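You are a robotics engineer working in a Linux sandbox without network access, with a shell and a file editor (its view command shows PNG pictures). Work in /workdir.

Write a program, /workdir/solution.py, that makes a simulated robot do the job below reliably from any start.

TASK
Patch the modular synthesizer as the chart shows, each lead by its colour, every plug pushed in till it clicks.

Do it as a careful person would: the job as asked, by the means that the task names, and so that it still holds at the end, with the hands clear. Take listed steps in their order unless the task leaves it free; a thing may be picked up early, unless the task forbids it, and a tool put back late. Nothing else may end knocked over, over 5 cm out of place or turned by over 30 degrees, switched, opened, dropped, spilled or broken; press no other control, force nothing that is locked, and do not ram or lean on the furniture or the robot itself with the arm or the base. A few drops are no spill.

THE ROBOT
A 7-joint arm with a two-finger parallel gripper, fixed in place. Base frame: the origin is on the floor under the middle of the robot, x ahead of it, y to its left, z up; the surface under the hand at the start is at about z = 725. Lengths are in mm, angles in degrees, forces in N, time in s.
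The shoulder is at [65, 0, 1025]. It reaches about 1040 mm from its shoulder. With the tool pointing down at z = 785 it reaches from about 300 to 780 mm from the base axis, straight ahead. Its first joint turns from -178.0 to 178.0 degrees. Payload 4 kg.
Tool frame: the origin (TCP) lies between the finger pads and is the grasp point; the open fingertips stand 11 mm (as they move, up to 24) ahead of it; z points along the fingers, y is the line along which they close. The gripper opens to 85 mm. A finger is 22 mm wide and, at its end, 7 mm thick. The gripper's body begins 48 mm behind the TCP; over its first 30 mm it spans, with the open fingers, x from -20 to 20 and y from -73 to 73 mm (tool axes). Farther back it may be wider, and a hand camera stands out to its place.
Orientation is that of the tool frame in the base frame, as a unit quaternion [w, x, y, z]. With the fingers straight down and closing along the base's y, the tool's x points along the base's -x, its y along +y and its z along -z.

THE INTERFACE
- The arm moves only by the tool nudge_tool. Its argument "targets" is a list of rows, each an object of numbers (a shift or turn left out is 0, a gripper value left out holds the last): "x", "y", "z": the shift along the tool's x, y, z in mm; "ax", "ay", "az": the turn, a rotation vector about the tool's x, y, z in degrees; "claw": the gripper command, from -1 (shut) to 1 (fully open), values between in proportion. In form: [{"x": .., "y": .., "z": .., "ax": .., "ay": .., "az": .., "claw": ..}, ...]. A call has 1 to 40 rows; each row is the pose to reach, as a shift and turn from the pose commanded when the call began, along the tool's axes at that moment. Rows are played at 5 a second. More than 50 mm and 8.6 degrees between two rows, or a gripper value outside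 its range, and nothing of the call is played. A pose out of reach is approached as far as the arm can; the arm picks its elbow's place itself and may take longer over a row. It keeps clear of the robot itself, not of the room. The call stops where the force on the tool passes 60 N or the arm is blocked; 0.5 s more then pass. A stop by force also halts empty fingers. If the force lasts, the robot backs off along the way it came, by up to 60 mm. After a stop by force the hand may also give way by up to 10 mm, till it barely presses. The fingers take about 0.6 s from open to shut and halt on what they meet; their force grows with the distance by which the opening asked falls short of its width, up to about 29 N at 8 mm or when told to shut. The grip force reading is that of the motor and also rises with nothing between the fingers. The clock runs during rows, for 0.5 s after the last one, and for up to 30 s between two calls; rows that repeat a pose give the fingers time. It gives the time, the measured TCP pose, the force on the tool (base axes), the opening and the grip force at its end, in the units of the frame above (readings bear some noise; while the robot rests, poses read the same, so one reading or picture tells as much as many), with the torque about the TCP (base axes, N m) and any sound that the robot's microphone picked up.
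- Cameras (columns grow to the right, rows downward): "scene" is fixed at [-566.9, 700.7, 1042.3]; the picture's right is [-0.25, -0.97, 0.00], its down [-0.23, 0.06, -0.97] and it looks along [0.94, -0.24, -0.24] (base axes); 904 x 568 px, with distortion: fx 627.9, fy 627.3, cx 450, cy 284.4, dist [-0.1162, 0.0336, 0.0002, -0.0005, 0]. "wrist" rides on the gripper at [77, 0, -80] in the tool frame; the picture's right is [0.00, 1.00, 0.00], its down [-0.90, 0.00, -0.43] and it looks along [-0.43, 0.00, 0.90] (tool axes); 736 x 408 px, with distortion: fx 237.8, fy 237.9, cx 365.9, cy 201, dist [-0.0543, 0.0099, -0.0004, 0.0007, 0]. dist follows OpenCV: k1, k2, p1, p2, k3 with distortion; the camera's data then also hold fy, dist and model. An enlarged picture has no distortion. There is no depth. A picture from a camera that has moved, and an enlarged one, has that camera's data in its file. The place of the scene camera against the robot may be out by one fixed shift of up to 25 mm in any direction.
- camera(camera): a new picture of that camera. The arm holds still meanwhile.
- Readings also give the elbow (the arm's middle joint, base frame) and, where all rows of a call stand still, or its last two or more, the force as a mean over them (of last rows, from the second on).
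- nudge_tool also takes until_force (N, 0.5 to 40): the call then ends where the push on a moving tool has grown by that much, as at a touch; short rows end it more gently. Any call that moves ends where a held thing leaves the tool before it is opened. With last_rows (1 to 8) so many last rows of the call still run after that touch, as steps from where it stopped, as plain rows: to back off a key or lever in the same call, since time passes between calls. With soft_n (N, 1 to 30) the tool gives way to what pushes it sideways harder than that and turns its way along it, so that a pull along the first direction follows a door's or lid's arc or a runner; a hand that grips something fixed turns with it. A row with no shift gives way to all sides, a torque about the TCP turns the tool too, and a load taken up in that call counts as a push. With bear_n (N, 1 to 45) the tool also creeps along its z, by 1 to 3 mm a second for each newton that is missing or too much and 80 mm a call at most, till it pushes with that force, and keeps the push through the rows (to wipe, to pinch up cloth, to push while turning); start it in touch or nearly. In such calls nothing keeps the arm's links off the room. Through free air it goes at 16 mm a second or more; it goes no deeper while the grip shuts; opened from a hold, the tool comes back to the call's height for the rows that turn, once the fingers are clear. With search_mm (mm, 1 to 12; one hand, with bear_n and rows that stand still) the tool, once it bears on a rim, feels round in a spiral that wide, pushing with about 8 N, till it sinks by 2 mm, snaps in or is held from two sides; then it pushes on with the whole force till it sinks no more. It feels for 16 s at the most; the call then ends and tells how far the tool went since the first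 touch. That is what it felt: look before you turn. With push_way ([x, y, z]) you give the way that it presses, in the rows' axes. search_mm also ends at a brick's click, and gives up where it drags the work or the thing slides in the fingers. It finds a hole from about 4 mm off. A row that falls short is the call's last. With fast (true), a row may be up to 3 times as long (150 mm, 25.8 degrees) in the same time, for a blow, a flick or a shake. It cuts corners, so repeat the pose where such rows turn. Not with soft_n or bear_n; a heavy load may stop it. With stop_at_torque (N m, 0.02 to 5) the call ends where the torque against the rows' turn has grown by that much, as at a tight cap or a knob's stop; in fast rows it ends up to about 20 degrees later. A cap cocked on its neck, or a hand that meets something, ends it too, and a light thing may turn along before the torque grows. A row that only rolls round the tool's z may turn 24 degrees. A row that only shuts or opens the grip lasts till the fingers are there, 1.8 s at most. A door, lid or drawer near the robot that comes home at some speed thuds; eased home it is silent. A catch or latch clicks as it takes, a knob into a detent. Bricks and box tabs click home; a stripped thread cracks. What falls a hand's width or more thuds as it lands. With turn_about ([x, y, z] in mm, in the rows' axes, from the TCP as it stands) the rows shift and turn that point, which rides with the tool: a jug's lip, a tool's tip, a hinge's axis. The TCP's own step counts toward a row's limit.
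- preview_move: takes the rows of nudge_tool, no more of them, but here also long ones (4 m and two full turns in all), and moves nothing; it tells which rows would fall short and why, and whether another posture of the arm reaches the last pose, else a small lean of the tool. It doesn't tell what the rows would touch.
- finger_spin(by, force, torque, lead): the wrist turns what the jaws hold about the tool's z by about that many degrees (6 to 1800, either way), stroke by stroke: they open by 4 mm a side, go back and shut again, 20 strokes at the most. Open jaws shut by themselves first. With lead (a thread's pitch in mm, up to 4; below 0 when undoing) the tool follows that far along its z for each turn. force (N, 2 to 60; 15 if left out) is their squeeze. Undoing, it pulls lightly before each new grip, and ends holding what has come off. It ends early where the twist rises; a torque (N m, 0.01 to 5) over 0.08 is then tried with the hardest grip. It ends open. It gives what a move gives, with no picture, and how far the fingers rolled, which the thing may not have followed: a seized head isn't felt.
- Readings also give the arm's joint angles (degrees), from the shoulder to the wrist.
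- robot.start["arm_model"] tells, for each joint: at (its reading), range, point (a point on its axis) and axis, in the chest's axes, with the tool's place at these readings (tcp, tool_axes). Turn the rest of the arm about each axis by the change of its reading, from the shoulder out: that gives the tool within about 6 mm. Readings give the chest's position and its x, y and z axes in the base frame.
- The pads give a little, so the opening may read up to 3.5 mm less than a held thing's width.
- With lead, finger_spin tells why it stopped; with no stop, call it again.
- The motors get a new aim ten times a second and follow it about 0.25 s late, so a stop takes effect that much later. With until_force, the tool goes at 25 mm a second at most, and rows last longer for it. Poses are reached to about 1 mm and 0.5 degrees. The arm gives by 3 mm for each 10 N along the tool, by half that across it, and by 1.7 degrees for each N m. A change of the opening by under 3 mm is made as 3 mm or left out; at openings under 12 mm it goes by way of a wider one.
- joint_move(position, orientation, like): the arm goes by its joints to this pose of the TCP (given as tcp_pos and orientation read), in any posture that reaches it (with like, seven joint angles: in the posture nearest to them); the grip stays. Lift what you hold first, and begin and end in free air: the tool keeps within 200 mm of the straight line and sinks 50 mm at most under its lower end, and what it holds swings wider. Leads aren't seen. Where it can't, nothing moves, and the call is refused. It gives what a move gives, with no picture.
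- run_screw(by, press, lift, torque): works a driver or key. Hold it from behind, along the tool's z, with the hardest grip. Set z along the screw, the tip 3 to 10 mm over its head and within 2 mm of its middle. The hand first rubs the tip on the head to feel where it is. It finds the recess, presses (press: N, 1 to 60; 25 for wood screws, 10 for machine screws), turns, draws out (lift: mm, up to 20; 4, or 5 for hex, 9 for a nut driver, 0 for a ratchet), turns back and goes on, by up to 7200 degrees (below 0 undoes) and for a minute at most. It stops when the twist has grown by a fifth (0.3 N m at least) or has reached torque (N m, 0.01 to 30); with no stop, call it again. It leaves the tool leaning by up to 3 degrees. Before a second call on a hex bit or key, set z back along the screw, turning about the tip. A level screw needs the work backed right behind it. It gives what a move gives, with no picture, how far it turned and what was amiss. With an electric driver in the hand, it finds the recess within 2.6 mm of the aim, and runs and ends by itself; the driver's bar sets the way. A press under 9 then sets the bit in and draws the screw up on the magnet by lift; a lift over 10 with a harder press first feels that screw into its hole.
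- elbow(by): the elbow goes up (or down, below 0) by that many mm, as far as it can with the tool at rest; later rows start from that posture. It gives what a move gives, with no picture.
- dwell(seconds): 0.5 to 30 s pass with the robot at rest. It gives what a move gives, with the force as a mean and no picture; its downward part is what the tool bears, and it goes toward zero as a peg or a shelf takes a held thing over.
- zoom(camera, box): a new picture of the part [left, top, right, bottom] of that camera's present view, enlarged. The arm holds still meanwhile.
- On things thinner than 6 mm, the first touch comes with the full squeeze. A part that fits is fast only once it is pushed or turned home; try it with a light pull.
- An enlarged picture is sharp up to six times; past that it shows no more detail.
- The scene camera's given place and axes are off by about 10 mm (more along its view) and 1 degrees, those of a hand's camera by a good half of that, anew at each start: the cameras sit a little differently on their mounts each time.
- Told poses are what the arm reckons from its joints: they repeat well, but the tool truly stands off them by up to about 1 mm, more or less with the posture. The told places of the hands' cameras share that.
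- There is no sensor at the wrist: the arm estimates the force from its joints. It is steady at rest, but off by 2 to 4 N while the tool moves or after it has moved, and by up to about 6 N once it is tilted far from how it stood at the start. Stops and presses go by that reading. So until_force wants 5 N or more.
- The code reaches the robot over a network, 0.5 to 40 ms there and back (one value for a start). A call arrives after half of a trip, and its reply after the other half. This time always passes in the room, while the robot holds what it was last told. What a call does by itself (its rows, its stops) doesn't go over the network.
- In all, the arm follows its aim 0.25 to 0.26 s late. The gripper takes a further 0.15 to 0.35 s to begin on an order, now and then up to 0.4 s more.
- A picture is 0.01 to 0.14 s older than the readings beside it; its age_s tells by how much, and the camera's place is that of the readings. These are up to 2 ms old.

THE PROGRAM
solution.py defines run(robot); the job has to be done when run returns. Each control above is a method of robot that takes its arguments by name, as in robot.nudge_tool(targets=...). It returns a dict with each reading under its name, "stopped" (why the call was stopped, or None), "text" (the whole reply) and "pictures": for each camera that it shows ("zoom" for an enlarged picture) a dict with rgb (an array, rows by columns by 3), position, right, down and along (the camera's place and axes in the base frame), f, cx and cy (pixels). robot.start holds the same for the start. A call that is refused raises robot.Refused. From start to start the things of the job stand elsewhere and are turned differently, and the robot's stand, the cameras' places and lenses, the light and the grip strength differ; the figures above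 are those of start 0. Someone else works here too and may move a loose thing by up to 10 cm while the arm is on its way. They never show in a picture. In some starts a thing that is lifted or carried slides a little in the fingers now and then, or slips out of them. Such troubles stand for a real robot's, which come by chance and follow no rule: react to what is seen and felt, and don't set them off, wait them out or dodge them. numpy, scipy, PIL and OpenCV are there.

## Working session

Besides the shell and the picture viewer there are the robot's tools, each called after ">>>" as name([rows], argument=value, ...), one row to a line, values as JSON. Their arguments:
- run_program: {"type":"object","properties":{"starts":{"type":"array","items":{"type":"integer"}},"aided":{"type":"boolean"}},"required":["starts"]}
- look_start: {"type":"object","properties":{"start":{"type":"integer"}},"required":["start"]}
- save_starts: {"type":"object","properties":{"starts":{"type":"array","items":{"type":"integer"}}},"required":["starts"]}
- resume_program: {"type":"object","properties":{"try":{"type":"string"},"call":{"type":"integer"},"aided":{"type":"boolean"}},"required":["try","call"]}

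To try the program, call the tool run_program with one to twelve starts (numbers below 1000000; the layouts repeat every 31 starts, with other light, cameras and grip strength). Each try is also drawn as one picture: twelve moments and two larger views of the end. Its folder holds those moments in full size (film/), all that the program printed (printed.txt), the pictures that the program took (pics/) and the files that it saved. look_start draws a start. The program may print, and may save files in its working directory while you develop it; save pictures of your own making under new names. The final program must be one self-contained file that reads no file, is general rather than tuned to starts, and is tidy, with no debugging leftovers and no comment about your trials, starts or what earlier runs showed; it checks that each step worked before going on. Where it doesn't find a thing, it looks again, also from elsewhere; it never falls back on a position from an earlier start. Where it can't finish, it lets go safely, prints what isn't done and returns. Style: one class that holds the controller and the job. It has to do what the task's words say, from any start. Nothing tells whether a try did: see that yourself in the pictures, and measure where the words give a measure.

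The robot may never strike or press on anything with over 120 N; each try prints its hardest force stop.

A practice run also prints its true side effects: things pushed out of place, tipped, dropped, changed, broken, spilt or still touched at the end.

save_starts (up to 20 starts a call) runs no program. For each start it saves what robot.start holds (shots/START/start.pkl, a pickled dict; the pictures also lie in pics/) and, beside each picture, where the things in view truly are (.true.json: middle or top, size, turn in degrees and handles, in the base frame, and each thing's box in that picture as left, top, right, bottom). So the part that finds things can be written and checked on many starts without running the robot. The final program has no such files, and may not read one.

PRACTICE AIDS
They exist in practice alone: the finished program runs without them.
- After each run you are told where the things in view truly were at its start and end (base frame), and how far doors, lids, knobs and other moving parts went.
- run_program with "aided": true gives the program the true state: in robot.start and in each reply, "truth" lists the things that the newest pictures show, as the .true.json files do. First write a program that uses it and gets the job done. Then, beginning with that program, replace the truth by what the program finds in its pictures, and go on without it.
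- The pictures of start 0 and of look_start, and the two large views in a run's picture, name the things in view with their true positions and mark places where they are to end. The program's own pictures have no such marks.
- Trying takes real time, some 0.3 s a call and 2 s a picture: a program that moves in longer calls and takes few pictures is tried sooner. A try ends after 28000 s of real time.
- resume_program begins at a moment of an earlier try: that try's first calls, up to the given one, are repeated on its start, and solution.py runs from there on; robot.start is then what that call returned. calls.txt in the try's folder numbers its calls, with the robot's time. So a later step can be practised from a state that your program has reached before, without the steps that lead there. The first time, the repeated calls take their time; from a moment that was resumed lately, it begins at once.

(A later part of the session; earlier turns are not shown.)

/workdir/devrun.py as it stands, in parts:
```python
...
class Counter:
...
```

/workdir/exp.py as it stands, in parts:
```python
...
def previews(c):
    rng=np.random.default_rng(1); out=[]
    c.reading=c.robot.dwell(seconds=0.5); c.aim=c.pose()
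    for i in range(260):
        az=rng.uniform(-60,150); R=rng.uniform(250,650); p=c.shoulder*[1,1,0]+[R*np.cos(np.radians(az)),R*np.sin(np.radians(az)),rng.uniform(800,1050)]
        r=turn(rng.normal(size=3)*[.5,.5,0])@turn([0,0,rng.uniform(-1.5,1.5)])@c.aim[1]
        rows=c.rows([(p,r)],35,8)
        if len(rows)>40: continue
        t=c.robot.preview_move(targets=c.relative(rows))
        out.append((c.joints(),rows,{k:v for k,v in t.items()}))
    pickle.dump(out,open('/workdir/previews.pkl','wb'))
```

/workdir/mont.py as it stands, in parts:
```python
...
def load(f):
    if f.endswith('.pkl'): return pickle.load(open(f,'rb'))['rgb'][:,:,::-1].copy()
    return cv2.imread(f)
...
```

```bash
cd /workdir; sed -n 760,1080p core.py
```

```text
        return 0.8 * step.mean(1) / 0.85 + 0.2 * sample(view[colour, gap], view, inner).mean(1)

    def plug_match(self, view, colour, middles, ways, gap):
        """How well plugs at these places show in a picture; gap is the width over which edges are judged."""
        edges, parts = self.edge_match(view, middles, ways, gap)
        shape = edges @ PART_WEIGHTS[parts.astype(int)] / PART_WEIGHTS[parts.astype(int)].sum()
        if colour is None:
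            return shape
        share = 0.3 if colour == 'white' else 0.55
        return (1 - share) * shape + share * self.colour_match(view, colour, middles, ways, gap)

    def trace_plug(self, view, middle, way, shifts, tilts, reaches=(1.2, 0.8, 0.5, 0.5)):
        """Draws a plug's outline onto the nearest edges; the rows of shifts and tilts are the doubts in its place.

        Gives the middle, the way, and the share of the outline that then lies on edges.
        """
        if 'smooth' not in view:
            view['smooth'] = cv2.GaussianBlur(view['rgb'].astype(np.float32), (0, 0), 1.)
        moves = np.zeros((len(shifts) + len(tilts), 2, 3))
        moves[:len(shifts), 0], moves[len(shifts):, 1] = shifts, tilts
        x = np.zeros(len(moves))
        pixel = norm(middle - view['eye']) / view['f']
        for reach in reaches:
            places = np.tensordot(x + np.vstack([0 * x, 0.02 * np.eye(len(x))]), moves, 1) + [middle, way]
            points, normals, parts = self.outline(places[:, 0], unit(places[:, 1]), view['eye'])
            ticks = np.arange(-reach - 1.5 * pixel, reach + 1.6 * pixel, pixel / 2)
            along = np.cross(normals[0], unit(middle - view['eye']))
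            grid = (points[0][:, None, None] + ticks[:, None, None] * normals[0][:, None, None]
                    + np.array([-0.3, 0, 0.3])[:, None] * along[:, None, None])
            profile = sample(view['smooth'], view, grid).mean(2)
            slope = norm(profile[:, 2:] - profile[:, :-2]) / (profile.mean((1, 2))[:, None] + 25)
            peak = (slope[:, 1:-1] >= slope[:, 2:]) & (slope[:, 1:-1] >= slope[:, :-2])
            k = np.argmax(peak * np.sqrt(slope[:, 1:-1]) * np.exp(-0.5 * (ticks[2:-2] / reach) ** 2), 1)
            a, b, c = (slope[np.arange(len(k)), k + i] for i in range(3))
            offset = ticks[k + 2] + pixel / 4 * np.clip((a - c) / (a - 2 * b + c - 1e-9), -1, 1)
            clear = peak.any(1) * b ** 2 / (b ** 2 + 0.035 ** 2)
            pixels = project(view, points)
            out = (project(view, points[0] + 0.1 * normals[0]) - pixels[0]) * 10
            jacobian = np.sum((pixels[1:] - pixels[0]) * out, -1).T / 0.02 / np.sum(out * out, -1)[:, None]
            doubt = np.where(parts == INNER, 0.5, 0.05 + 0.4 * pixel + 0.12 * (reach - 0.5))
            step = 0 * x
            for _ in range(5):
                weight = clear / (doubt ** 2 + (offset - jacobian @ step) ** 2) / 2
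                step = np.linalg.solve((jacobian.T * weight) @ jacobian + np.eye(len(x)), jacobian.T @ (weight * offset) - x)
            x += step
        on_edge = clear * np.exp(-0.5 * ((offset - jacobian @ step) / (1.5 * doubt)) ** 2)
        middle, way = np.tensordot(x, moves, 1) + [middle, way]
        return middle, unit(way), np.average(on_edge, weights=PART_WEIGHTS[parts.astype(int)])

    def unrest(self, middles, ways):
        """A cost for plugs that would be sunk into their support, and a slight one for those that float."""
        ends = self.support(middles[:, None] + np.array([-11, 10])[:, None] * ways[:, None]) - 6
        return 0.03 * np.maximum(-ends - 0.5, 0).sum(1) + 0.02 * np.tanh(np.abs(ends) / 4).sum(1)

    def fit_plug(self, views, colour, middle, way, shifts, tilts):
        """Moves a loose plug to where it fits the pictures; the rows of shifts and tilts span the search."""
        random = np.random.default_rng(0)
        mean, spread = np.zeros(5), np.eye(5)

        def place(x):
            return middle + x[..., :3] @ shifts, unit(way + x[..., 3:] @ tilts)

        for gap in (2., 1.2, 0.7):
            spread = spread + np.eye(5) * (0.12 * gap) ** 2
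            for _ in range(3):
                x = np.vstack([mean, random.multivariate_normal(mean, spread, 220)])
                score = np.mean([self.plug_match(v, colour, *place(x), gap) for v in views], 0)
                order = np.argsort(self.unrest(*place(x)) - score)[:22]
                weights = np.linspace(1, 0.1, len(order))
                moved = x[order] - mean
                spread = 0.25 * spread + 0.75 * (moved.T * weights) @ moved / weights.sum()
                mean = weights @ x[order] / weights.sum()
        return place(mean)

    def search_plug(self, views, colour, middles):
        """The loose plug that best fits the pictures, sought in every direction from these places."""
        k = np.arange(260) + 0.5
        z, around = np.r_[1 - k / 130, np.zeros(40)], np.r_[k * 2.39996, np.arange(40) * np.pi / 20]
        ways = np.column_stack([np.sqrt(1 - z * z) * np.cos(around), np.sqrt(1 - z * z) * np.sin(around), z])
        places = (middles[:, None, None] + np.array([-5, 0, 5])[:, None, None] * ways).reshape(-1, 3)
        ways = np.tile(ways, (3 * len(middles), 1))
        score = np.mean([self.plug_match(v, colour, places, ways, 2.) for v in views], 0) - self.unrest(places, ways)
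        fits = []
        for _ in range(2):
            k = score.argmax()
            score[ways @ ways[k] > 0.5] = -np.inf
            fits.append(self.refit_plug(views, colour, places[k], ways[k], 2.))
        return max(fits, key=lambda fit: fit[2].mean() - self.unrest(fit[0][None], fit[1][None])[0])

    def refit_plug(self, views, colour, middle, way, spread):
        """Middle and way of a loose plug near the given ones, and how well it shows in each picture."""
        sight = frame(middle - views[0]['eye'], views[0]['axes'][:, 0]).T
        tilts = frame(way, np.roll(way, 1) + 0.3)[:, :2].T
        middle, way = self.fit_plug(views, colour, middle, way, spread * sight * [[1], [1], [2]], 0.08 * spread * tilts)
        tilts = frame(way, np.roll(way, 1) + 0.3)[:, :2].T
        depth, tilt = (0.8, 0.03) if len(views) > 1 else (3, 0.06)
        fits = [self.trace_plug(v, middle, way, sight * [[1], [1], [depth]], tilt * tilts) for v in views]
        match = [np.sqrt(share * max(self.plug_match(v, colour, m[None], w[None], 0.7)[0], 0))
                 for v, (m, w, share) in zip(views, fits)]
        return fits[0][0], fits[0][1], np.array(match)

    def hand_mask(self, view):
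        """1 where the picture isn't covered by the fingers."""
        p, r = self.pose()
        mask = np.ones(view['rgb'].shape[:2], np.uint8)
        for low, high in hand_boxes(self.opening)[:7] + [[-2], [2]]:
            corners = np.stack(np.meshgrid(*zip(low, high)), -1).reshape(-1, 3)
            pixels = np.clip(project(view, p + corners @ r.T), -5000, 5000).astype(np.int32)
            cv2.fillConvexPoly(mask, cv2.convexHull(pixels), 0)
        return mask

    def thick_places(self, view, colour):
        """Where the colour is as thick as a plug: (likeness, place if resting, place by its size), likeliest first."""
        thick = cv2.distanceTransform(np.uint8(self.tint(view, colour) > 0.5) * self.hand_mask(view), cv2.DIST_L2, 5)
        thick = cv2.GaussianBlur(thick, (0, 0), 0.4 + view['f'] / 600)
        scale = view['f'] / max(self.table_place(view['eye'])[2], 80)
        j, i = np.nonzero((thick == cv2.dilate(thick, disc(int(8 * scale) | 1))) & (thick > 1.5))
        if not len(i):
            return []
        order = np.argsort(-thick[j, i])[:400]
        sight, size = rays(view, np.column_stack([i, j])[order]), thick[j, i][order] / view['f']
        depth = np.full(len(sight), 40.)
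        for _ in range(25):
            points = view['eye'] + depth[:, None] * sight
            depth += (np.minimum(self.support(points), self.chart_distance(points) + 4) - 6) / norm(sight)
        u, v, _ = self.table_place(points).T
        likely = (size * depth > 3.3) & (size * depth < 12) & (np.abs(u) < 440) & (np.abs(v) < 330)
        likely &= self.chart_distance(points) > 3
        for jack in (jack for jack, c in self.plugged.items() if c == colour):
            likely &= norm(np.cross(self.on_panel(JACKS[jack] + 12 * UP) - view['eye'], unit(sight))) > 12
        tilt, around = (a.ravel() for a in np.meshgrid([0, -0.7, 0.7], np.arange(24) * np.pi / 12))
        ways = np.tile(np.column_stack([np.cos(tilt) * np.cos(around), np.cos(tilt) * np.sin(around), np.sin(tilt)]), (3, 1))
        slides = np.repeat([-5, 0, 5], len(tilt))[:, None] * ways
        places = []
        for k in np.nonzero(likely)[0][:60]:
            match = self.plug_match(view, colour, points[k] + slides, ways, 2.)
            places.append((match.max(), points[k] + slides[match.argmax()],
                           view['eye'] + sight[k] * min(depth[k], 6 / size[k])))
        places.sort(key=lambda place: -place[0])
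        return [a for k, a in enumerate(places) if a[0] > 0.28 and all(norm(a[1] - b[1]) > 18 for b in places[:k])]

    def laid_flat(self, view, colour, middle, way):
        """The plug as it would lie flat on the table along the same lines of sight, and how well that fits."""
        ends = np.array([middle + 15 * way, middle - 15 * way]) - view['eye']
        ends = view['eye'] + ends * (self.on_table([0, 0, 6]) - view['eye'])[2] / ends[:, 2:]
        middle, way = ends.mean(0), unit(ends[0] - ends[1])
        side = np.cross(UP, way)
        middle, way, share = self.trace_plug(view, middle, way, [1.5 * way, side, 0.5 * UP], [0.04 * side])
        return middle, way, np.sqrt(share * max(self.plug_match(view, colour, middle[None], way[None], 0.7)[0], 0))

    def examine(self, colour, point):
        """Looks closely at a place; gives the plug of this colour that shows there, or None."""
        view = self.close_up(point, 75)
        for _, resting, by_size in self.thick_places(view, colour)[:3]:
            if norm(np.cross(resting - view['eye'], unit(point - view['eye']))) < 22:
                middle, way, (match,) = self.search_plug([view], colour, np.array([resting, by_size]))
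                lying = self.laid_flat(view, colour, middle, way)
                flat = lying[2] > max(match - 0.04, 0.6) and self.support(lying[0]) > 4
                if flat:
                    middle, way, match = lying
                self.show('examine_' + colour, view, [(match, middle, way)])
                if match > 0.5:
                    return dict(colour=colour, middle=middle, way=way, match=match, flat=flat, views=[view])
        return None

    def survey(self):
        """Takes a wide picture and notes where loose plugs seem to be."""
        self.overview = self.picture()
        for colour in self.patch:
            new = [place[:2] for place in self.thick_places(self.overview, colour)]
            old = [(0.9 * like, place) for like, place in self.loose.get(colour, [])
                   if all(norm(place - other) > 25 for _, other in new)]
            self.loose[colour] = sorted(new + old, key=lambda hint: -hint[0])[:4]

    def plugs_in_sight(self, colour):
        self.survey()
        places = self.thick_places(self.overview, colour)[:5]
        self.show('survey_' + colour, self.overview, marks=[place[1] for place in places])
        found = []
        for _, resting, _ in places:
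            if len(found) + list(self.plugged.values()).count(colour) < 2:
                plug = self.examine(colour, resting)
                if plug and all(norm(plug['middle'] - other['middle']) > 11 for other in found):
                    found.append(plug)
        self.note('in sight', colour, [p[0] for p in places], [(p['match'], p['flat'], self.table_place(p['middle']), p['way'] @ level_axes(self.yaw)) for p in found])
        return found

    def confirm(self, plug):
        """Looks at a plug from a second side, and places it by both pictures."""
        first = plug['views'][0]
        ray = unit(first['eye'] - plug['middle'])
        if not self.look_at(plug['middle'], 250, lambda t, r: 3 * np.maximum(28 - between(t, ray), 0)
                            + 30 * np.abs(t @ plug['way'])):
            return False
        view = self.close_up(plug['middle'], 80)
        along = plug['middle'] + np.arange(-24, 61, 3.)[:, None] * ray
        thick = cv2.distanceTransform(np.uint8(self.tint(view, plug['colour']) > 0.5), cv2.DIST_L2, 5)
        likely = sample(thick, view, along) * (self.support(along) > 2)
        views = [view, first]
        middle, way, match = self.search_plug(views, plug['colour'], np.array([plug['middle'], along[likely.argmax()]]))
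        self.note('confirm', match, self.table_place(middle), way @ level_axes(self.yaw))
        self.show('confirm_' + plug['colour'], view, [(match[0], middle, way)])
        plug.update(middle=middle, way=way, match=match.min(), views=views)
        return match.min() > 0.45

    def find_plugs(self, colour):
        """Yields lists of the loose plugs of a colour, as seen from one place after another."""
        hints = [place for like, place in self.loose.get(colour, [])[:2] if like > 0.4]
        if len(hints) == 2 and norm(hints[0] - hints[1]) < 150:
            hints = [np.mean(hints, 0)]
        stations = [self.on_table([u, v, 20]) for u, v in ((0, -110), (-230, 0), (230, 0), (-190, -160), (190, -160),
                                                           (0, 30), (-250, 130), (250, 130))]
        last = hints[0] if hints else self.origin
        for place in hints + sorted(stations, key=lambda station: norm(station - last)):
            if self.look_at(place, 310):
                yield self.plugs_in_sight(colour)

    def clutter(self, view, points, colours):
        """Whether a picture shows a lead of one of these colours at each point."""
        on_table = self.support(points) > self.table_place(points)[..., 2] - 1
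        return np.any([(sample(self.tint(view, c), view, points) > 0.9) & (on_table | (c != 'white')) for c in colours], 0)

    def covered(self, plug):
        """How far other leads lie over a plug or where the fingertips would come down beside it, from 0 to 1."""
        way, side = plug['way'], unit(np.cross(plug['way'], UP + 1e-3))
        others = [c for c in self.patch if c != plug['colour']]
        beside = sheet(plug['middle'] - 3 * UP, way, side, np.arange(-13., 3), np.r_[-17:-7, 8:18])
        over = sheet(plug['middle'] + 4 * UP, way, side, np.arange(-20., 13), np.arange(-3., 4))
        return min(1, 4 * sum(self.clutter(plug['views'][0], grid, others).mean() for grid in (beside, over)))

    # ---- Choosing how to hold a plug

    @staticmethod
    def in_hand(angle):
        """Middle and way of a plug in the tool's axes, when the fingers meet it at this angle from behind.

        The fingertips' lower corner stands 5 mm beyond the plug's axis, so just clear of a table.
        """
        sin, cos = np.sin(np.radians(angle)), np.cos(np.radians(angle))
        way = np.array([sin, 0, cos])
        side = 1 if angle <= 90 else -1
        return [-11 * side, 0, 24] + 5 * np.array([cos, 0, -sin]) + (11.5 * side - 5 * cos / sin) * way, way

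    @staticmethod
    def holding(held, middle, axes):
        """The tool's poses that put a held plug at middle, with its way as the z and the hand's y as the y of axes."""
        r = axes @ frame(held[1], np.cross([0, 1., 0], held[1])).T
        return middle - r @ held[0], r

    def grasps(self, plug, angles):
        """Tool poses that take the plug, the poses from which they are approached, and the holds."""
        way, middle = plug['way'], plug['middle']
        roll = np.radians(np.r_[np.arange(0, 360, 15.), -18, -12, -8, -4, 4, 8, 12, 18])
        level = frame(way, UP + 1e-3)
        tops = np.vstack([np.cos(roll)[:, None] * level[:, 0] + np.sin(roll)[:, None] * level[:, 1], self.normal()])
        out = []
        for angle in angles:
            held = self.in_hand(abs(angle))
            p, r = self.holding(held, middle, frame(way, tops))
            if angle < 0:
                r = r * [-1, -1, 1]
                held = held[0] * [-1, 1, 1], held[1] * [-1, 1, 1]
            room = self.room(p, r, OPEN)
            backs = unit(frame(way, tops)[..., 0] - r[..., 2])
            for k in np.nonzero(room > -4.4)[0]:
                grasp = p[k] + frame(way, tops[k])[:, 0] * np.clip(0.8 - room[k], 0, 3.4)
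                cost = 10 * max(0.5 - room[k], 0) + 0.1 * between(tops[k], UP)
                out.append(dict(p=grasp, r=r[k], hover=grasp + 55 * backs[k], held=held, cost=cost, angle=angle))
        if not out:
            return []
        p, hover, r = (np.array([g[key] for g in out]) for key in ('p', 'hover', 'r'))
        q, reach = self.posture(p, r, self.joints())
        free = np.minimum(self.room(p, r, OPEN), self.room(hover, r, OPEN)) > -1.2
        reach += self.brushing(p, r, OPEN) + 0.3 * self.postures(hover, r)[1].min(1)
        for g, q, reach, free in zip(out, q, reach, free):
            g.update(q=q, cost=g['cost'] + reach if free else np.inf)
        return sorted((g for g in out if np.isfinite(g['cost'])), key=lambda g: g['cost'])

    def seatings(self, jack, held, r_now, near):
        """The ways of setting a held plug into a jack, the cheapest first."""
        n, axes = self.normal(), panel_axes(self.yaw)
        lean = np.radians(np.arange(0, 360, 10.))
        tops = np.cos(lean)[:, None] * axes[:, 0] + np.sin(lean)[:, None] * axes[:, 1]
        p, r = self.holding(held, self.on_panel(JACKS[jack]) + (TIP - SEATED) * n, frame(-n, tops))
        q, cost = self.posture(p, r, near)
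        way = r_now @ held[1]
        untwisted = turn(unit(np.cross(way, -n)) * np.radians(between(way, -n))) @ r_now
        twist = between(r[..., 1], untwisted[:, 1])
        tip = self.on_panel(JACKS[jack]) + 10 * n
        sight = unit(p + r @ self.told_mount[0] + (10 + SEATED) * n - tip)[:, None]
        hidden = 5 * np.maximum(6 - self.clearance(tip + sight * np.arange(15, 130, 6)[:, None]).min(1), 0)
        for other in self.plugged:
            mast = self.on_panel(JACKS[other] + np.arange(5, 60, 6)[:, None] * UP) - tip
            aside = norm(mast - sight * np.maximum(np.sum(mast * sight, -1, keepdims=True), 0)).min(1)
            hidden += 3 * np.maximum(12 - aside, 0)
        cost += (0.2 * twist + hidden + self.brushing(p, r, OPEN) + 0.3 * self.postures(p + 100 * n, r)[1].min(1)
                 + np.where(self.room(p, r, OPEN) > 0, 0, np.inf))
        return [dict(p=p[k], r=r[k], q=q[k], cost=cost[k], lean=np.degrees(lean[k]), twist=twist[k])
                for k in np.argsort(cost) if np.isfinite(cost[k])]

    def way_to_jack(self, start, near, seating):
        above = seating['p'] + 95 * self.normal(), seating['r']
        return self.route(start, near, above, seating['q'], HOLDING)

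    def plan(self, plug, jacks):
        """The cheapest grasps of a plug from which it can go straight into one of the jacks."""
        grasps = [(g['cost'] + STEEPNESS[g['angle']], g) for g in self.grasps(plug, STEEPNESS)]
        plans = []
        for cost, grasp in sorted(grasps, key=lambda pair: pair[0])[:4]:
            for jack in jacks:
                far = 0.1 * norm(self.on_panel(JACKS[jack]) - plug['middle'])
                plans += [(cost + far + seating['cost'], grasp, jack, seating)
                          for seating in self.seatings(jack, grasp['held'], grasp['r'], grasp['q'])[:7:3]]
        return sorted(plans, key=lambda plan: plan[0])

    def resting_places(self, colour, held, start, near):
        """Tool poses and postures that lay a held plug on the table where it is easy to take again, the best first."""
        middle, way = start[0] + start[1] @ held[0], start[1] @ held[1]
        u, v, heading = (a.ravel() for a in np.meshgrid(np.arange(-320, 321, 32.), np.arange(-155, 120, 27.),
                                                        np.arange(24) * np.pi / 12))
        middles = self.on_table(np.column_stack([u, v, 0 * u + 7]))
```

```bash
cd /workdir; sed -n 1080,1400p core.py; cat devrun.py; cat lg.sh; cat t3.py
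```

```text
        middles = self.on_table(np.column_stack([u, v, 0 * u + 7]))
        ways = np.column_stack([np.cos(heading), np.sin(heading), 0 * u])
        cost = 0.15 * norm(middles - middle) + 0.2 * between(ways, way)
        cost += np.maximum(100 - norm(middles - middle) - 1.5 * between(ways, way), 0)
        for jack in (jack for jack, c in self.plugged.items() if c == colour):
            cost += np.maximum(norm(middles - 60 * ways - self.on_panel(JACKS[jack] + 50 * UP)) - 210, 0)
        body = middles[:, None] + np.array([-45, -30, -15, 0, 15, 30])[:, None] * ways[:, None]
        cost[self.clearance(body + 20 * UP).min(1) < 24] = np.inf
        best = np.argsort(cost)[:900]
        middles, ways, cost = middles[best], ways[best], cost[best]
        beside = (middles[:, None, None] + np.arange(-20, 21, 4)[:, None] * ways[:, None, None]
                  + np.arange(-20, 21, 4)[:, None, None] * np.cross(ways, UP)[:, None, None])
        others = [c for c in self.patch if c != colour]
        cost += 200 * self.clutter(self.overview, beside - 4 * UP, others).mean((1, 2))
        for swung in (-0.3, 0.3):
            p, r = self.holding(self.in_hand(33), middles, frame(ways @ about_z(swung), UP))
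            cost += 0.4 * self.postures(p, r)[1].min(1) + 10 * np.maximum(0.5 - self.room(p, r, OPEN), 0)
        p, r = self.holding(held, middles, frame(ways, np.sign(held[1][0]) * UP))
        p[:, 2] += np.clip(1 - self.room(p, r, OPEN), 0, 6)
        q, reach = self.posture(p, r, near)
        cost += reach + np.where(self.room(p, r, OPEN) > 0, 0, np.inf)
        return [(cost[k], p[k], r[k], q[k]) for k in np.argsort(cost)[:40:4] if np.isfinite(cost[k])]

    # ---- Taking a plug

    def take(self, plug, grasp, path):
        """Goes over the plug, looks at it once more, and lifts it. Gives the hold, or None."""
        colour = plug['colour']
        if not self.move(*path, settle=1):
            return None
        view = self.close_up(plug['middle'], 55)
        middle, way, match = self.refit_plug([view] + plug['views'], colour, plug['middle'], plug['way'], 1.)
        lying = self.laid_flat(view, colour, middle, way)
        if norm(lying[0] - middle) < 2 and between(lying[1], way) < 5:
            middle, way = lying[:2]
        self.note('hover', match, lying[2], self.table_place(middle), way @ level_axes(self.yaw), self.joints())
        self.show('hover_' + colour, view, [(match[0], middle, way)])
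        if match[0] < 0.45:
            return None
        plug.update(middle=middle, way=way)
        same = [g for g in self.grasps(plug, [grasp['angle']]) if between(g['r'][:, 1], grasp['r'][:, 1]) < 20]
        if not same:
            return None
        grasp = min(same, key=lambda g: g['cost'] + between(g['r'][:, 1], grasp['r'][:, 1]))
        near = grasp['p'] + unit(grasp['hover'] - grasp['p']) * 14
        if self.move((near, grasp['r']), step=18):
            self.move((grasp['p'], grasp['r']), step=5, settle=1, until_force=12)
        p, r = self.pose()
        self.note('at grasp', (p - grasp['p']) @ level_axes(self.yaw), self.force())
        if norm(p - grasp['p']) < 4:
            opening = self.fingers(0)
            self.note('shut', opening, self.reading['finger_force'])
            if 9 < opening < 13.5:
                self.shift(50 * UP, step=18, settle=1)
                held = r.T @ (middle - p) * [1, 0, 1], unit(r.T @ way * [1, 0, 1])
                return self.look_at_held(colour, held)[0]
            self.fingers(OPEN)
        self.move((grasp['hover'], grasp['r']))
        return None

    def holds(self):
        return 9 < self.reading['opening'] < 13.5

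    def set_down(self, colour, held):
        """Lays the held plug on the table where it is easy to take again."""
        for cost, p, r, q in self.resting_places(colour, held, self.aim, self.joints()):
            behind = p + 35 * UP - 25 * r @ held[1], r
            path = self.route(self.aim, self.joints(), behind, q, HOLDING)
            if path and self.in_reach(path + [(p, r)]):
                self.note('set down', cost, self.table_place(p), r @ held[1] @ level_axes(self.yaw))
                if self.move(*path, (p + 12 * UP, r), step=25, swing=7):
                    self.move((p, r), step=5, settle=1, until_force=10)
                break
        p, r = self.pose()
        self.loose[colour] = [(1., p + r @ held[0])]
        self.fingers(OPEN)
        self.shift(50 * unit(UP - r[:, 2]), step=20)

    def turn_round(self, plug):
        """Takes a plug that lies awkwardly from above and lays it down anew; tells whether it was tried."""
        options = [(g['cost'] + 0.2 * abs(abs(g['angle']) - 75), g) for g in self.grasps(plug, (45, 60, 75, 90, 105, 120, -60, -75, -105))]
        options = sorted(options, key=lambda pair: pair[0])[:5]
        options = [(cost + min([place[0] for place in self.resting_places(plug['colour'], g['held'], (g['p'], g['r']), g['q'])],
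                               default=np.inf), g) for cost, g in options]
        for cost, grasp in sorted(options, key=lambda pair: pair[0]):
            there = self.route(self.aim, self.joints(), (grasp['hover'], grasp['r']), grasp['q'], OPEN)
            if np.isfinite(cost) and there and self.in_reach(there + [(grasp['p'], grasp['r'])]):
                self.note('TURN ROUND', cost, grasp['angle'], grasp['q'])
                held = self.take(plug, grasp, there)
                if held:
                    self.set_down(plug['colour'], held)
                return True
        return False

    def fit_held(self, view, colour, middle, way, y):
        """Where a picture shows the plug that was last at this place between the pads, which close along y."""
        across, pinch = np.cross(y, way), middle - 6 * way
        tinted = None if colour == 'white' else colour

        def merit(fit):
            return fit[2] + self.plug_match(view, tinted, fit[0][None], fit[1][None], 0.8)[0]

        kept = self.trace_plug(view, middle, way, [0.3 * way, 0.2 * across, 0.4 * y], [0.008 * across, 0.01 * y])
        fits = [(merit(kept) + 0.12, kept)]
        slide, tilt, side = (a.reshape(-1, 1) for a in np.meshgrid(
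            np.arange(-9, 12.1, 0.75), np.radians(np.arange(-36, 55, 3)), [-0.6, 0, 0.6]))
        ways = np.cos(tilt) * way + np.sin(tilt) * across
        middles = pinch + (6 + slide) * ways + side * y
        score = self.plug_match(view, tinted, middles, ways, 0.8)
        score -= 0.04 * np.sqrt(np.abs(slide[:, 0]) / 3 + np.abs(tilt[:, 0]) / 0.15)
        for _ in range(3):
            k = score.argmax()
            aside = np.cross(y, ways[k])
            fit = self.trace_plug(view, middles[k], ways[k], [2 * ways[k], 1.2 * aside, 0.6 * y], [0.08 * aside, 0.02 * y])
            fits.append((merit(fit) - 0.002 * between(fit[1], way), fit))
            score[norm(middles + TIP * ways - middles[k] - TIP * ways[k]) < 3] = -np.inf
        return max(fits, key=lambda fit: fit[0])[1]

    def look_at_held(self, colour, held):
        """The hold as a picture shows it, how well the plug shows, and the picture."""
        p, r = self.pose()
        view = self.close_up(p + r @ (held[0] + 3 * held[1]), 58)
        middle, way, match = self.fit_held(view, colour, p + r @ held[0], r @ held[1], r[:, 1])
        now = r.T @ (middle - p), r.T @ way
        self.note('held', match, 'tip', now[0] + TIP * now[1], 'angle', np.degrees(np.arctan2(now[1][0], now[1][2])), np.degrees(now[1][1]), 'was', held[0] + TIP * held[1], np.degrees(np.arctan2(held[1][0], held[1][2])))
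        self.show('held_' + colour, view, [(match, middle, way)])
        return now, match, view

    # ---- Plugging in

    def clicked(self):
        return 'snap' in str(self.reading.get('heard', '')) or 'click' in str(self.reading.get('heard', ''))

    def tip_place(self, held, jack):
        """Where the held plug's tip is, from the jack, in the panel's axes."""
        p, r = self.pose()
        return (p + r @ (held[0] + TIP * held[1]) - self.on_panel(JACKS[jack])) @ panel_axes(self.yaw)

    def line_up(self, held, target, **options):
        """Stands the held plug square to the panel with its tip at target."""
        n = self.normal()
        p, r = self.holding(held, target + TIP * n, frame(-n, np.cross(self.aim[1][:, 1], -n)))
        return self.move((p, r), **options)

    def hole_in(self, view, jack):
        """Where a picture shows the jack, on the panel, or None."""
        rings = self.find_rings(view, 3.5, [jack], 0.55)
        return self.onto_panel(view, rays(view, rings[jack])[0]) if rings else None

    def onto_panel(self, view, ray):
        return view['eye'] + ray * ((self.origin - view['eye']) @ self.normal()) / (ray @ self.normal())

    def enter(self, colour, jack, held):
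        """Sets the held plug's pin into the jack. Gives the hold, or None if the pin didn't go in."""
        n, hole = self.normal(), self.on_panel(JACKS[jack])
        aim = np.zeros(3)
        self.line_up(held, hole + 12 * n, step=18, settle=1)
        for lengthwise, sideways in ((1.5, 0), (-3, 0), (1.5, 1.5), (0, -3), (0, 0)):
            if not self.holds():
                return None
            held, match, view = self.look_at_held(colour, held)
            if between(held[1], UP) > 52 or held[0][2] + TIP * held[1][2] < 36:
                return None
            seen = self.hole_in(view, jack)
            if seen is not None and not aim.any():
                aim = 0.7 * (seen - hole)
            if norm((self.tip_place(held, jack) - aim @ panel_axes(self.yaw))[:2]) > 0.7:
                self.line_up(held, hole + aim + 8 * n, step=4, settle=1)
            self.note('above', self.tip_place(held, jack), seen is not None, aim @ panel_axes(self.yaw), self.force() @ panel_axes(self.yaw))
            self.line_up(held, hole + aim - 9 * n, step=2.5, settle=1, until_force=8)
            self.note('touch', self.tip_place(held, jack), self.force() @ panel_axes(self.yaw), self.reading.get('heard'))
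            if self.tip_place(held, jack)[2] < -3:
                return held
            touching, match, view = self.look_at_held(colour, held)
            seen = self.hole_in(view, jack)
            p, r = self.pose()
            tip = p + r @ (touching[0] + TIP * touching[1])
            if seen is not None and match > 0.45 and abs((tip - hole) @ n) < 2.5:
                miss = self.onto_panel(view, tip - view['eye']) - seen
                aim = tip - n * ((tip - hole) @ n) - hole - miss
                self.note('missed by', miss @ panel_axes(self.yaw))
            else:
                aim = aim + lengthwise * np.cross(n, r[:, 1]) + sideways * r[:, 1]
            held = touching
            self.move((p + 10 * n, r), step=5, settle=1)
        return None

    def push(self, held, jack, most):
        """Pushes the plug on into its jack till it clicks, slides in the fingers, or the force grows too large."""
        n = self.normal()
        for travel in (8, 3, 3, 3, 3, 3):
            self.shift(-travel * n, step=2, settle=1)
            self.note('push', self.tip_place(held, jack), self.force() @ panel_axes(self.yaw), self.reading.get('heard'))
            if self.clicked():
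                return True
            if self.force() @ n > most or self.tip_place(held, jack)[2] < -SEATED + 2 * (most < 30):
                break
        return False

    def press_home(self, jack):
        """Shuts the fingers behind the barrel of a plug that stands in its jack, and pushes on its shoulder."""
        n = self.normal()
        middle, way = self.in_hand(30)
        held = middle + 17.5 * way, way
        if self.line_up(held, self.on_panel(JACKS[jack]) - DETENT * n, step=8, settle=1):
            opening = self.fingers(0)
            self.note('on shoulder', opening)
            return 3 < opening < 13.5 and self.push(held, jack, 36)
        return False

    def release(self):
        self.move(self.pose(), step=3)
        self.fingers(OPEN)

    def withdraw(self):
        z = self.aim[1][:, 2]
        p, r = self.aim[0] - 30 * z, self.aim[1]
        self.move((p, r), (p + 80 * unit(self.normal() - z), r), step=20)

    def insert(self, colour, jack, held):
        """Carries the held plug to the jack and pushes it home; tells whether it clicked."""
        self.raise_elbow()
        for seating in self.seatings(jack, held, self.aim[1], self.joints())[:14:2]:
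            onward = self.way_to_jack(self.aim, self.joints(), seating)
            if onward and self.in_reach(onward + [(seating['p'], seating['r'])]):
                self.note('carry', seating['lean'], seating['twist'], seating['cost'], self.joints())
                entered = self.move(*onward, step=25, swing=7) and self.enter(colour, jack, held)
                break
        else:
            entered = None
        if not entered:
            self.note('NOT ENTERED', self.reading['opening'])
            self.shift(UP * np.clip(150 - self.table_place(self.aim[0])[2], 0, 70))
            if self.holds():
                self.set_down(colour, held)
            self.fingers(OPEN)
            return False
        done = self.push(entered, jack, 22)
        self.release()
        for _ in range(2):
            if not done:
                done = self.press_home(jack)
                self.release()
        self.note('INSERTED' if done else 'FAILED', colour, jack, self.joints(), self.reading['t'])
        if done:
            self.plugged[jack] = colour
        self.withdraw()
        return done

    def plug_in(self, colour, jacks):
        """Takes a loose plug of the colour and puts it into one of the jacks."""
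        for plugs in self.find_plugs(colour):
            costs = [min([p[0] for p in self.plan(plug, jacks)] + [150]) + 100 * self.covered(plug) for plug in plugs]
            self.note('costs', costs, [self.covered(plug) for plug in plugs])
            for k in np.argsort(costs):
                plug = plugs[k]
                if not (plug['flat'] or self.confirm(plug)):
                    continue
                self.raise_elbow()
                for cost, grasp, jack, seating in self.plan(plug, jacks)[:10]:
                    hover, lifted = (grasp['hover'], grasp['r']), (grasp['p'] + 50 * UP, grasp['r'])
                    there = self.route(self.aim, self.joints(), hover, grasp['q'], OPEN)
                    onward = there and self.way_to_jack(lifted, grasp['q'], seating)
                    if onward and self.in_reach(there + [(grasp['p'], grasp['r']), lifted] + onward + [(seating['p'], seating['r'])]):
                        self.note('plan', cost, grasp['angle'], grasp['q'], jack, seating['lean'], seating['twist'], seating['q'])
                        held = self.take(plug, grasp, there)
                        return bool(held) and self.insert(colour, jack, held)
                if self.turn_round(plug):
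                    return False
                self.note('NO PLAN')
        return False

    def run(self):
        self.fingers(OPEN)
        if not self.find_synthesizer() or not self.read_chart():
            return
        for u in (240, -240):
            self.look_at(self.on_table([u, -30, 0]), 330)
            self.survey()
        for colour in ('white', 'yellow', 'orange', 'purple', 'blue', 'red', 'green'):
            for _ in range(5):
                jacks = [j for j in self.patch[colour] if j not in self.plugged]
                if jacks and self.reading['t'] < 520:
                    self.note('=====', colour, jacks, self.reading['t'])
                    self.plug_in(colour, jacks)
                    self.show('scene', None)
        print('plugged', len(self.plugged))


def run(robot):
    Patcher(robot).run()
import sys, os, time, pickle, traceback
import numpy as np, cv2
from core import *
def fmt(x):
    if isinstance(x,(float,np.floating)): return '%.2f'%x
    if isinstance(x,np.ndarray):
        if x.ndim==0: return fmt(float(x))
        if x.ndim>1: return '['+' '.join(fmt(a) for a in x)+']'
        m=np.abs(x).max(initial=0); f='%.0f' if len(x)==7 else '%.2f' if m<=1.5 else '%.1f'
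        return '['+' '.join(f%a for a in x)+']'
    if isinstance(x,(list,tuple)): return '('+' '.join(fmt(a) for a in x)+')'
    return str(x)
def overlay(c,view,plugs=(),marks=()):
    im=view['rgb'][:,:,::-1].copy()
    for m,mid,way in plugs:
        pts,_,_=c.outline(mid[None],way[None],view['eye'])
        for x,y in project(view,pts[0]): cv2.circle(im,(int(x*8),int(y*8)),8,(255,0,255),-1,cv2.LINE_AA,3)
        x,y=project(view,mid); cv2.putText(im,'%.2f'%m,(int(x)+40,int(y)),0,.6,(255,255,0),2)
    for m in marks:
        x,y=project(view,m); cv2.circle(im,(int(x),int(y)),14,(255,0,255),1)
    return im
class Counter:
    def __init__(s,r): s.r=r; s.n=0; s.start=r.start; s.Refused=r.Refused; s.trace=open('trace.pkl','wb')
    def __getattr__(s,k):
        f=getattr(s.r,k)
        def g(**kw):
            s.n+=1; out=f(**kw)
            if k in('nudge_tool','elbow','joint_move','preview_move'):
                pickle.dump((s.n,k,kw,{a:b for a,b in out.items() if a!='pictures'}),s.trace); s.trace.flush()
            return out
        return g
STATE=('origin','yaw','mount_error','chart','patch','plugged','loose','opening','aim')
class Dev(Patcher):
    def __init__(s,robot):
        s.log=open('log.txt','w'); s.k=0; os.makedirs('d',exist_ok=True); s.t0=time.time()
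        super().__init__(Counter(robot))
    def state(s): return {k:getattr(s,k) for k in STATE if hasattr(s,k)}
    def note(s,*w):
        print('%d'%s.robot.n,*[fmt(x) for x in w],file=s.log,flush=True)
        if w[0]=='=====': pickle.dump(s.state(),open('d/state%d.pkl'%s.robot.n,'wb'))
    def show(s,name,view,plugs=(),marks=()):
        if view is None:
            sc=s.make_view(s.first['pictures']['scene'] if hasattr(s,'first') else s.robot.start['pictures']['scene'],False)
            x,y=project(sc,s.on_table([0,-40,80])); h=sc['f']*330/norm(s.origin-sc['eye'])
            box=[int(max(0,x-h)),int(max(0,y-h*.6)),int(min(904,x+h)),int(min(568,y+h*.6))]
            view=s.make_view(s.robot.zoom(camera='scene',box=box)['pictures']['zoom'],False)
        n='d/%04d_%s'%(s.robot.n,name)
        cv2.imwrite(n+'.jpg',overlay(s,view,plugs,marks))
        pickle.dump(dict(view={k:v for k,v in view.items() if k in('rgb','f','fy','cx','cy','dist','told','eye','axes')},plugs=list(plugs),pose=s.pose(),state=s.state()),open(n+'.pkl','wb'))
def run(robot):
    job=None
    if robot.start['t']>0:
        import json,exp
        job=json.load(open('/workdir/resume.json')); now=robot.start
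        robot.start=first=pickle.load(open('/workdir/shots/%d/start.pkl'%(job['start']%31),'rb')) if 'first' not in job else pickle.load(open(job['first'],'rb'))
    else: pickle.dump(robot.start,open('start.pkl','wb'))
    c=Dev(robot)
    if job:
        d=pickle.load(open(job['state'],'rb'))
        for k,v in d.get('state',d).items(): setattr(c,k,v)
        c.first=first; c.reading=now; c.robot.n=job['call']
        if job.get('stopped'): c.aim=c.pose()
        if 'tcp_pos' not in now or job.get('dwell'): c.reading=robot.dwell(seconds=0.5)
    try: getattr(exp,job['f'])(c,*job.get('args',[])) if job else c.run()
    except Exception:
        traceback.print_exc(file=c.log); print(traceback.format_exc()[-600:])
    print('real %.0f cpu %.0f calls %d'%(time.time()-c.t0,time.process_time(),c.robot.n)); c.log.close()
class Fake:
    Refused=Exception
    def __init__(s,n=0): s.start=pickle.load(open('/workdir/shots/%d/start.pkl'%n,'rb'))
def offline(f=None,n=0,verbose=True):
    c=Patcher(Fake(n))
    if verbose: c.note=lambda *w: print(*[fmt(x) for x in w])
    if f is None: return c
    d=pickle.load(open(f,'rb'))
    for k,v in d.get('state',d).items(): setattr(c,k,v)
    return c,d
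#!/bin/bash
# short log
grep -vE '^[0-9]+ (went|panel|elbow|chart|at grasp|costs \(\) )|as much as was asked' runs/$1/log.txt | grep -vE ' push .*None| above | carry ' | cut -c1-${2:-170}
from devrun import *
import re,glob
c=offline(n=0)
def fk(q):
    q=np.radians(q); R=np.eye(3); p=c.shoulder.copy(); ax=[]; pt=[]
    for i,(kind,l) in enumerate((('z',0),('y',0),('-z',c.links[0]),('y',0),('-z',c.links[1]),('y',0),('-z',c.links[2]))):
        a={'z':R[:,2],'y':R[:,1],'-z':-R[:,2]}[kind]; ax.append(a); pt.append(p)
        R=R@(about_y(q[i]) if kind=='y' else about_z(q[i] if kind=='z' else -q[i])); p=p+l*R[:,2]
    ax,pt=np.array(ax),np.array(pt)
    return p,R@c.flange,np.vstack([np.cross(ax,p-pt).T,ax.T*300])
pairs=[]
for f in glob.glob('runs/012_*/log.txt'):
    last=None
    for l in open(f):
        w=l.split()[1]; A=[np.array(x.split(),float) for x in re.findall(r'\[([^\]]*)\]',l)] if w in('went','elbow') else []
        if w=='went':
            if last is not None: pairs.append((last,A[0],A[1]))
            last=A[1]
        elif w=='elbow': last=A[1]
        elif w not in('panel','chart','in','costs','confirm','NO','preview'): last=None
print(len(pairs))
def sim(q0,qp,q1,W,pull=0,rest=None):
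    p0,r0,_=fk(q0); p1,r1,_=fk(q1)
    n=int(max(np.abs(qp-q0).max()/5,norm(p1-p0)/40))+2; t=np.linspace(0,1,n+1)
    r=c.tool_axes(q0+t[:,None]*(qp-q0)); r=r@turn(t[:,None]*rotvec(r[-1].T@r1)); p=p0+t[:,None]*(p1-p0)
    q=q0.copy()
    for k in list(range(1,n+1))+[n]:
        a,b,J=fk(q); e=np.r_[p[k]-a,300*rotvec(r[k]@b.T)]
        JW=J*W; q=q+np.degrees(W*(JW.T@np.linalg.solve(JW@JW.T+25*np.eye(6),e)))
    return q
P=[x for x in pairs if np.abs(x[1]-x[0]).max()>25][:90]
for W in ([1]*7,[.5,.5,1,1,1,1,1],[.7,.7,.7,.7,1,1,1],[1,1,1,1,.7,.7,.7],[1,1,1,1,1,1,2]):
    e=np.array([np.abs(sim(*x,np.array(W,float))-x[2]).max() for x in P]); print(W,np.percentile(e,[25,50,75,90,100]).round())
print('plan',np.percentile([np.abs(x[1]-x[2]).max() for x in P],[25,50,75,90,100]))
for x in P[:25]: print(fmt(x[0]),fmt(x[2]),fmt(sim(*x,np.ones(7))-x[2]))
```

```bash
cd /workdir; cat > t4.py <<'E'
from devrun import *
import collections,re
P=pickle.load(open('previews.pkl','rb'))
print(len(P))
cnt=collections.Counter()
for q,rows,rep in P:
    t=rep['text'] if isinstance(rep,dict) else rep
    cnt[re.sub(r'[-\d.]+','#',t)[:260]]+=1
for k,v in cnt.most_common(14): print(v,k)
print(P[0][2])
E
python t4.py; cat exp.py | tail -40
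```

```text
260
164 every row is in reach
10 would fall short: row # (row #: joint # at its end (# is at the shoulder); short by # mm and # degrees; no clear posture reaches the last pose from here; it does with the tool turned by [#, #, #] degrees about the base axes)
6 would fall short: row #, # (row #: joint #, # at its end (# is at the shoulder); short by # mm and # degrees; another posture of the arm reaches the last pose)
6 would fall short: row #, # (row #: joint # at its end (# is at the shoulder); short by # mm and # degrees; no clear posture reaches the last pose from here; it does with the tool turned by [#, #, #] degrees about the base axes)
4 would fall short: row #, #, # (row #: joint # at its end (# is at the shoulder); short by # mm and # degrees; no clear posture reaches the last pose from here; it does with the tool turned by [#, #, #] degrees about the base axes)
4 would fall short: row #, #, #, #, #, #, #, #, #, #, #, #, #, #, #, # (row #: the arm would meet the robot's body; short by # mm and # degrees; no clear posture reaches the last pose from here; it does with the tool turned by [#, #, #] degrees about the base ax
3 would fall short: row #, #, #, #, #, #, #, #, #, # (row #: the arm would meet the robot's body; short by # mm and # degrees; another posture of the arm reaches the last pose)
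3 would fall short: row # (row #: the arm would meet the robot's body; short by # mm and # degrees; another posture of the arm reaches the last pose)
3 would fall short: row #, #, #, #, #, #, #, #, #, #, #, #, #, #, #, # (row #: the arm would meet the robot's body; short by # mm and # degrees; another posture of the arm reaches the last pose)
3 would fall short: row #, #, #, #, #, #, #, #, #, #, #, #, #, #, #, #, # (row #: the arm would meet the robot's body; short by # mm and # degrees; another posture of the arm reaches the last pose)
2 would fall short: row #, #, #, # (row #: joint #, # at its end (# is at the shoulder); short by # mm and # degrees; another posture of the arm reaches the last pose)
2 would fall short: row #, #, # (row #: joint # at its end (# is at the shoulder); short by # mm and # degrees; no clear posture reaches the last pose from here)
2 would fall short: row #, #, #, #, #, #, #, #, #, #, # (row #: the arm would meet the robot's body; short by # mm and # degrees; another posture of the arm reaches the last pose)
2 would fall short: row #, #, #, #, #, #, #, #, #, #, #, #, # (row #: the arm would meet the robot's body; short by # mm and # degrees; another posture of the arm reaches the last pose)
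{'stopped': None, 'text': 'would fall short: row 13, 14, 15, 16, 17 (row 13: joint 6 at its end (1 is at the shoulder); short by 18.0 mm and 2.0 degrees; no clear posture reaches the last pose from here)', 'would fall short': 'row 13, 14, 15, 16, 17 (row 13: joint 6 at its end (1 is at the shoulder); short by 18.0 mm and 2.0 degrees; no clear posture reaches the last pose from here)', 'pictures': {}}
from devrun import *
def pushes(c,f,colour,jack):
    jack=tuple(jack); d=pickle.load(open(f,'rb')); p,r=d['pose']; _,m,w=d['plugs'][0]; held=r.T@(m-p),r.T@w
    n=c.normal(); A=panel_axes(c.yaw); hole=c.on_panel(JACKS[jack])
    def log(k): c.note(k,c.tip_place(held,jack),c.force()@A,c.reading.get('heard'))
    def twisted(pose,a):
        T=turn(n*np.radians(a)); return hole+T@(pose[0]-hole),T@pose[1]
    for kind in ('twist','circle','feedback','bear','plain','twist'):
        c.line_up(held,hole-7*n,step=2.5,settle=2); log(kind+' in')
        base=c.aim; f0=c.force(); side=np.zeros(3)
        if kind=='bear':
            for b in (12,16,20,24):
                c.reading=c.robot.nudge_tool(targets=[{}]*8,bear_n=b,push_way=list(map(float,c.aim[1].T@-n))); log('bear %d'%b); c.note(c.reading['text'][-200:].replace('\n',' | '))
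                if c.clicked(): break
            c.aim=c.pose()
        else:
          for k in range(1,9):
            P=(base[0]-n*(4+2*k)+side,base[1])
            if kind=='twist': c.move(twisted(P,5),twisted(P,-5),P,step=3,swing=5,settle=1)
            elif kind=='circle': c.move(*[(P[0]+1.5*A@[np.cos(a),np.sin(a),0],P[1]) for a in np.arange(6)*np.pi/3],P,step=3,settle=1)
            else: c.move(P,step=2,settle=2)
            log(kind)
            if kind=='feedback': df=c.force()-f0; side=side+0.25*(df-n*(df@n))
            if c.clicked() or c.force()@n>23: break
        for h in (-14,-10,-6,-2,8):
            c.line_up(held,hole+h*n,step=2.5,settle=1); log('  out')
        held,_,_=c.look_at_held(colour,held)
        if not c.holds(): break
        c.line_up(held,hole+8*n,step=2.5,settle=1)
def previews(c):
    rng=np.random.default_rng(1); out=[]
    c.reading=c.robot.dwell(seconds=0.5); c.aim=c.pose()
    for i in range(260):
        az=rng.uniform(-60,150); R=rng.uniform(250,650); p=c.shoulder*[1,1,0]+[R*np.cos(np.radians(az)),R*np.sin(np.radians(az)),rng.uniform(800,1050)]
        r=turn(rng.normal(size=3)*[.5,.5,0])@turn([0,0,rng.uniform(-1.5,1.5)])@c.aim[1]
        rows=c.rows([(p,r)],35,8)
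        if len(rows)>40: continue
        t=c.robot.preview_move(targets=c.relative(rows))
        out.append((c.joints(),rows,{k:v for k,v in t.items()}))
    pickle.dump(out,open('/workdir/previews.pkl','wb'))
```

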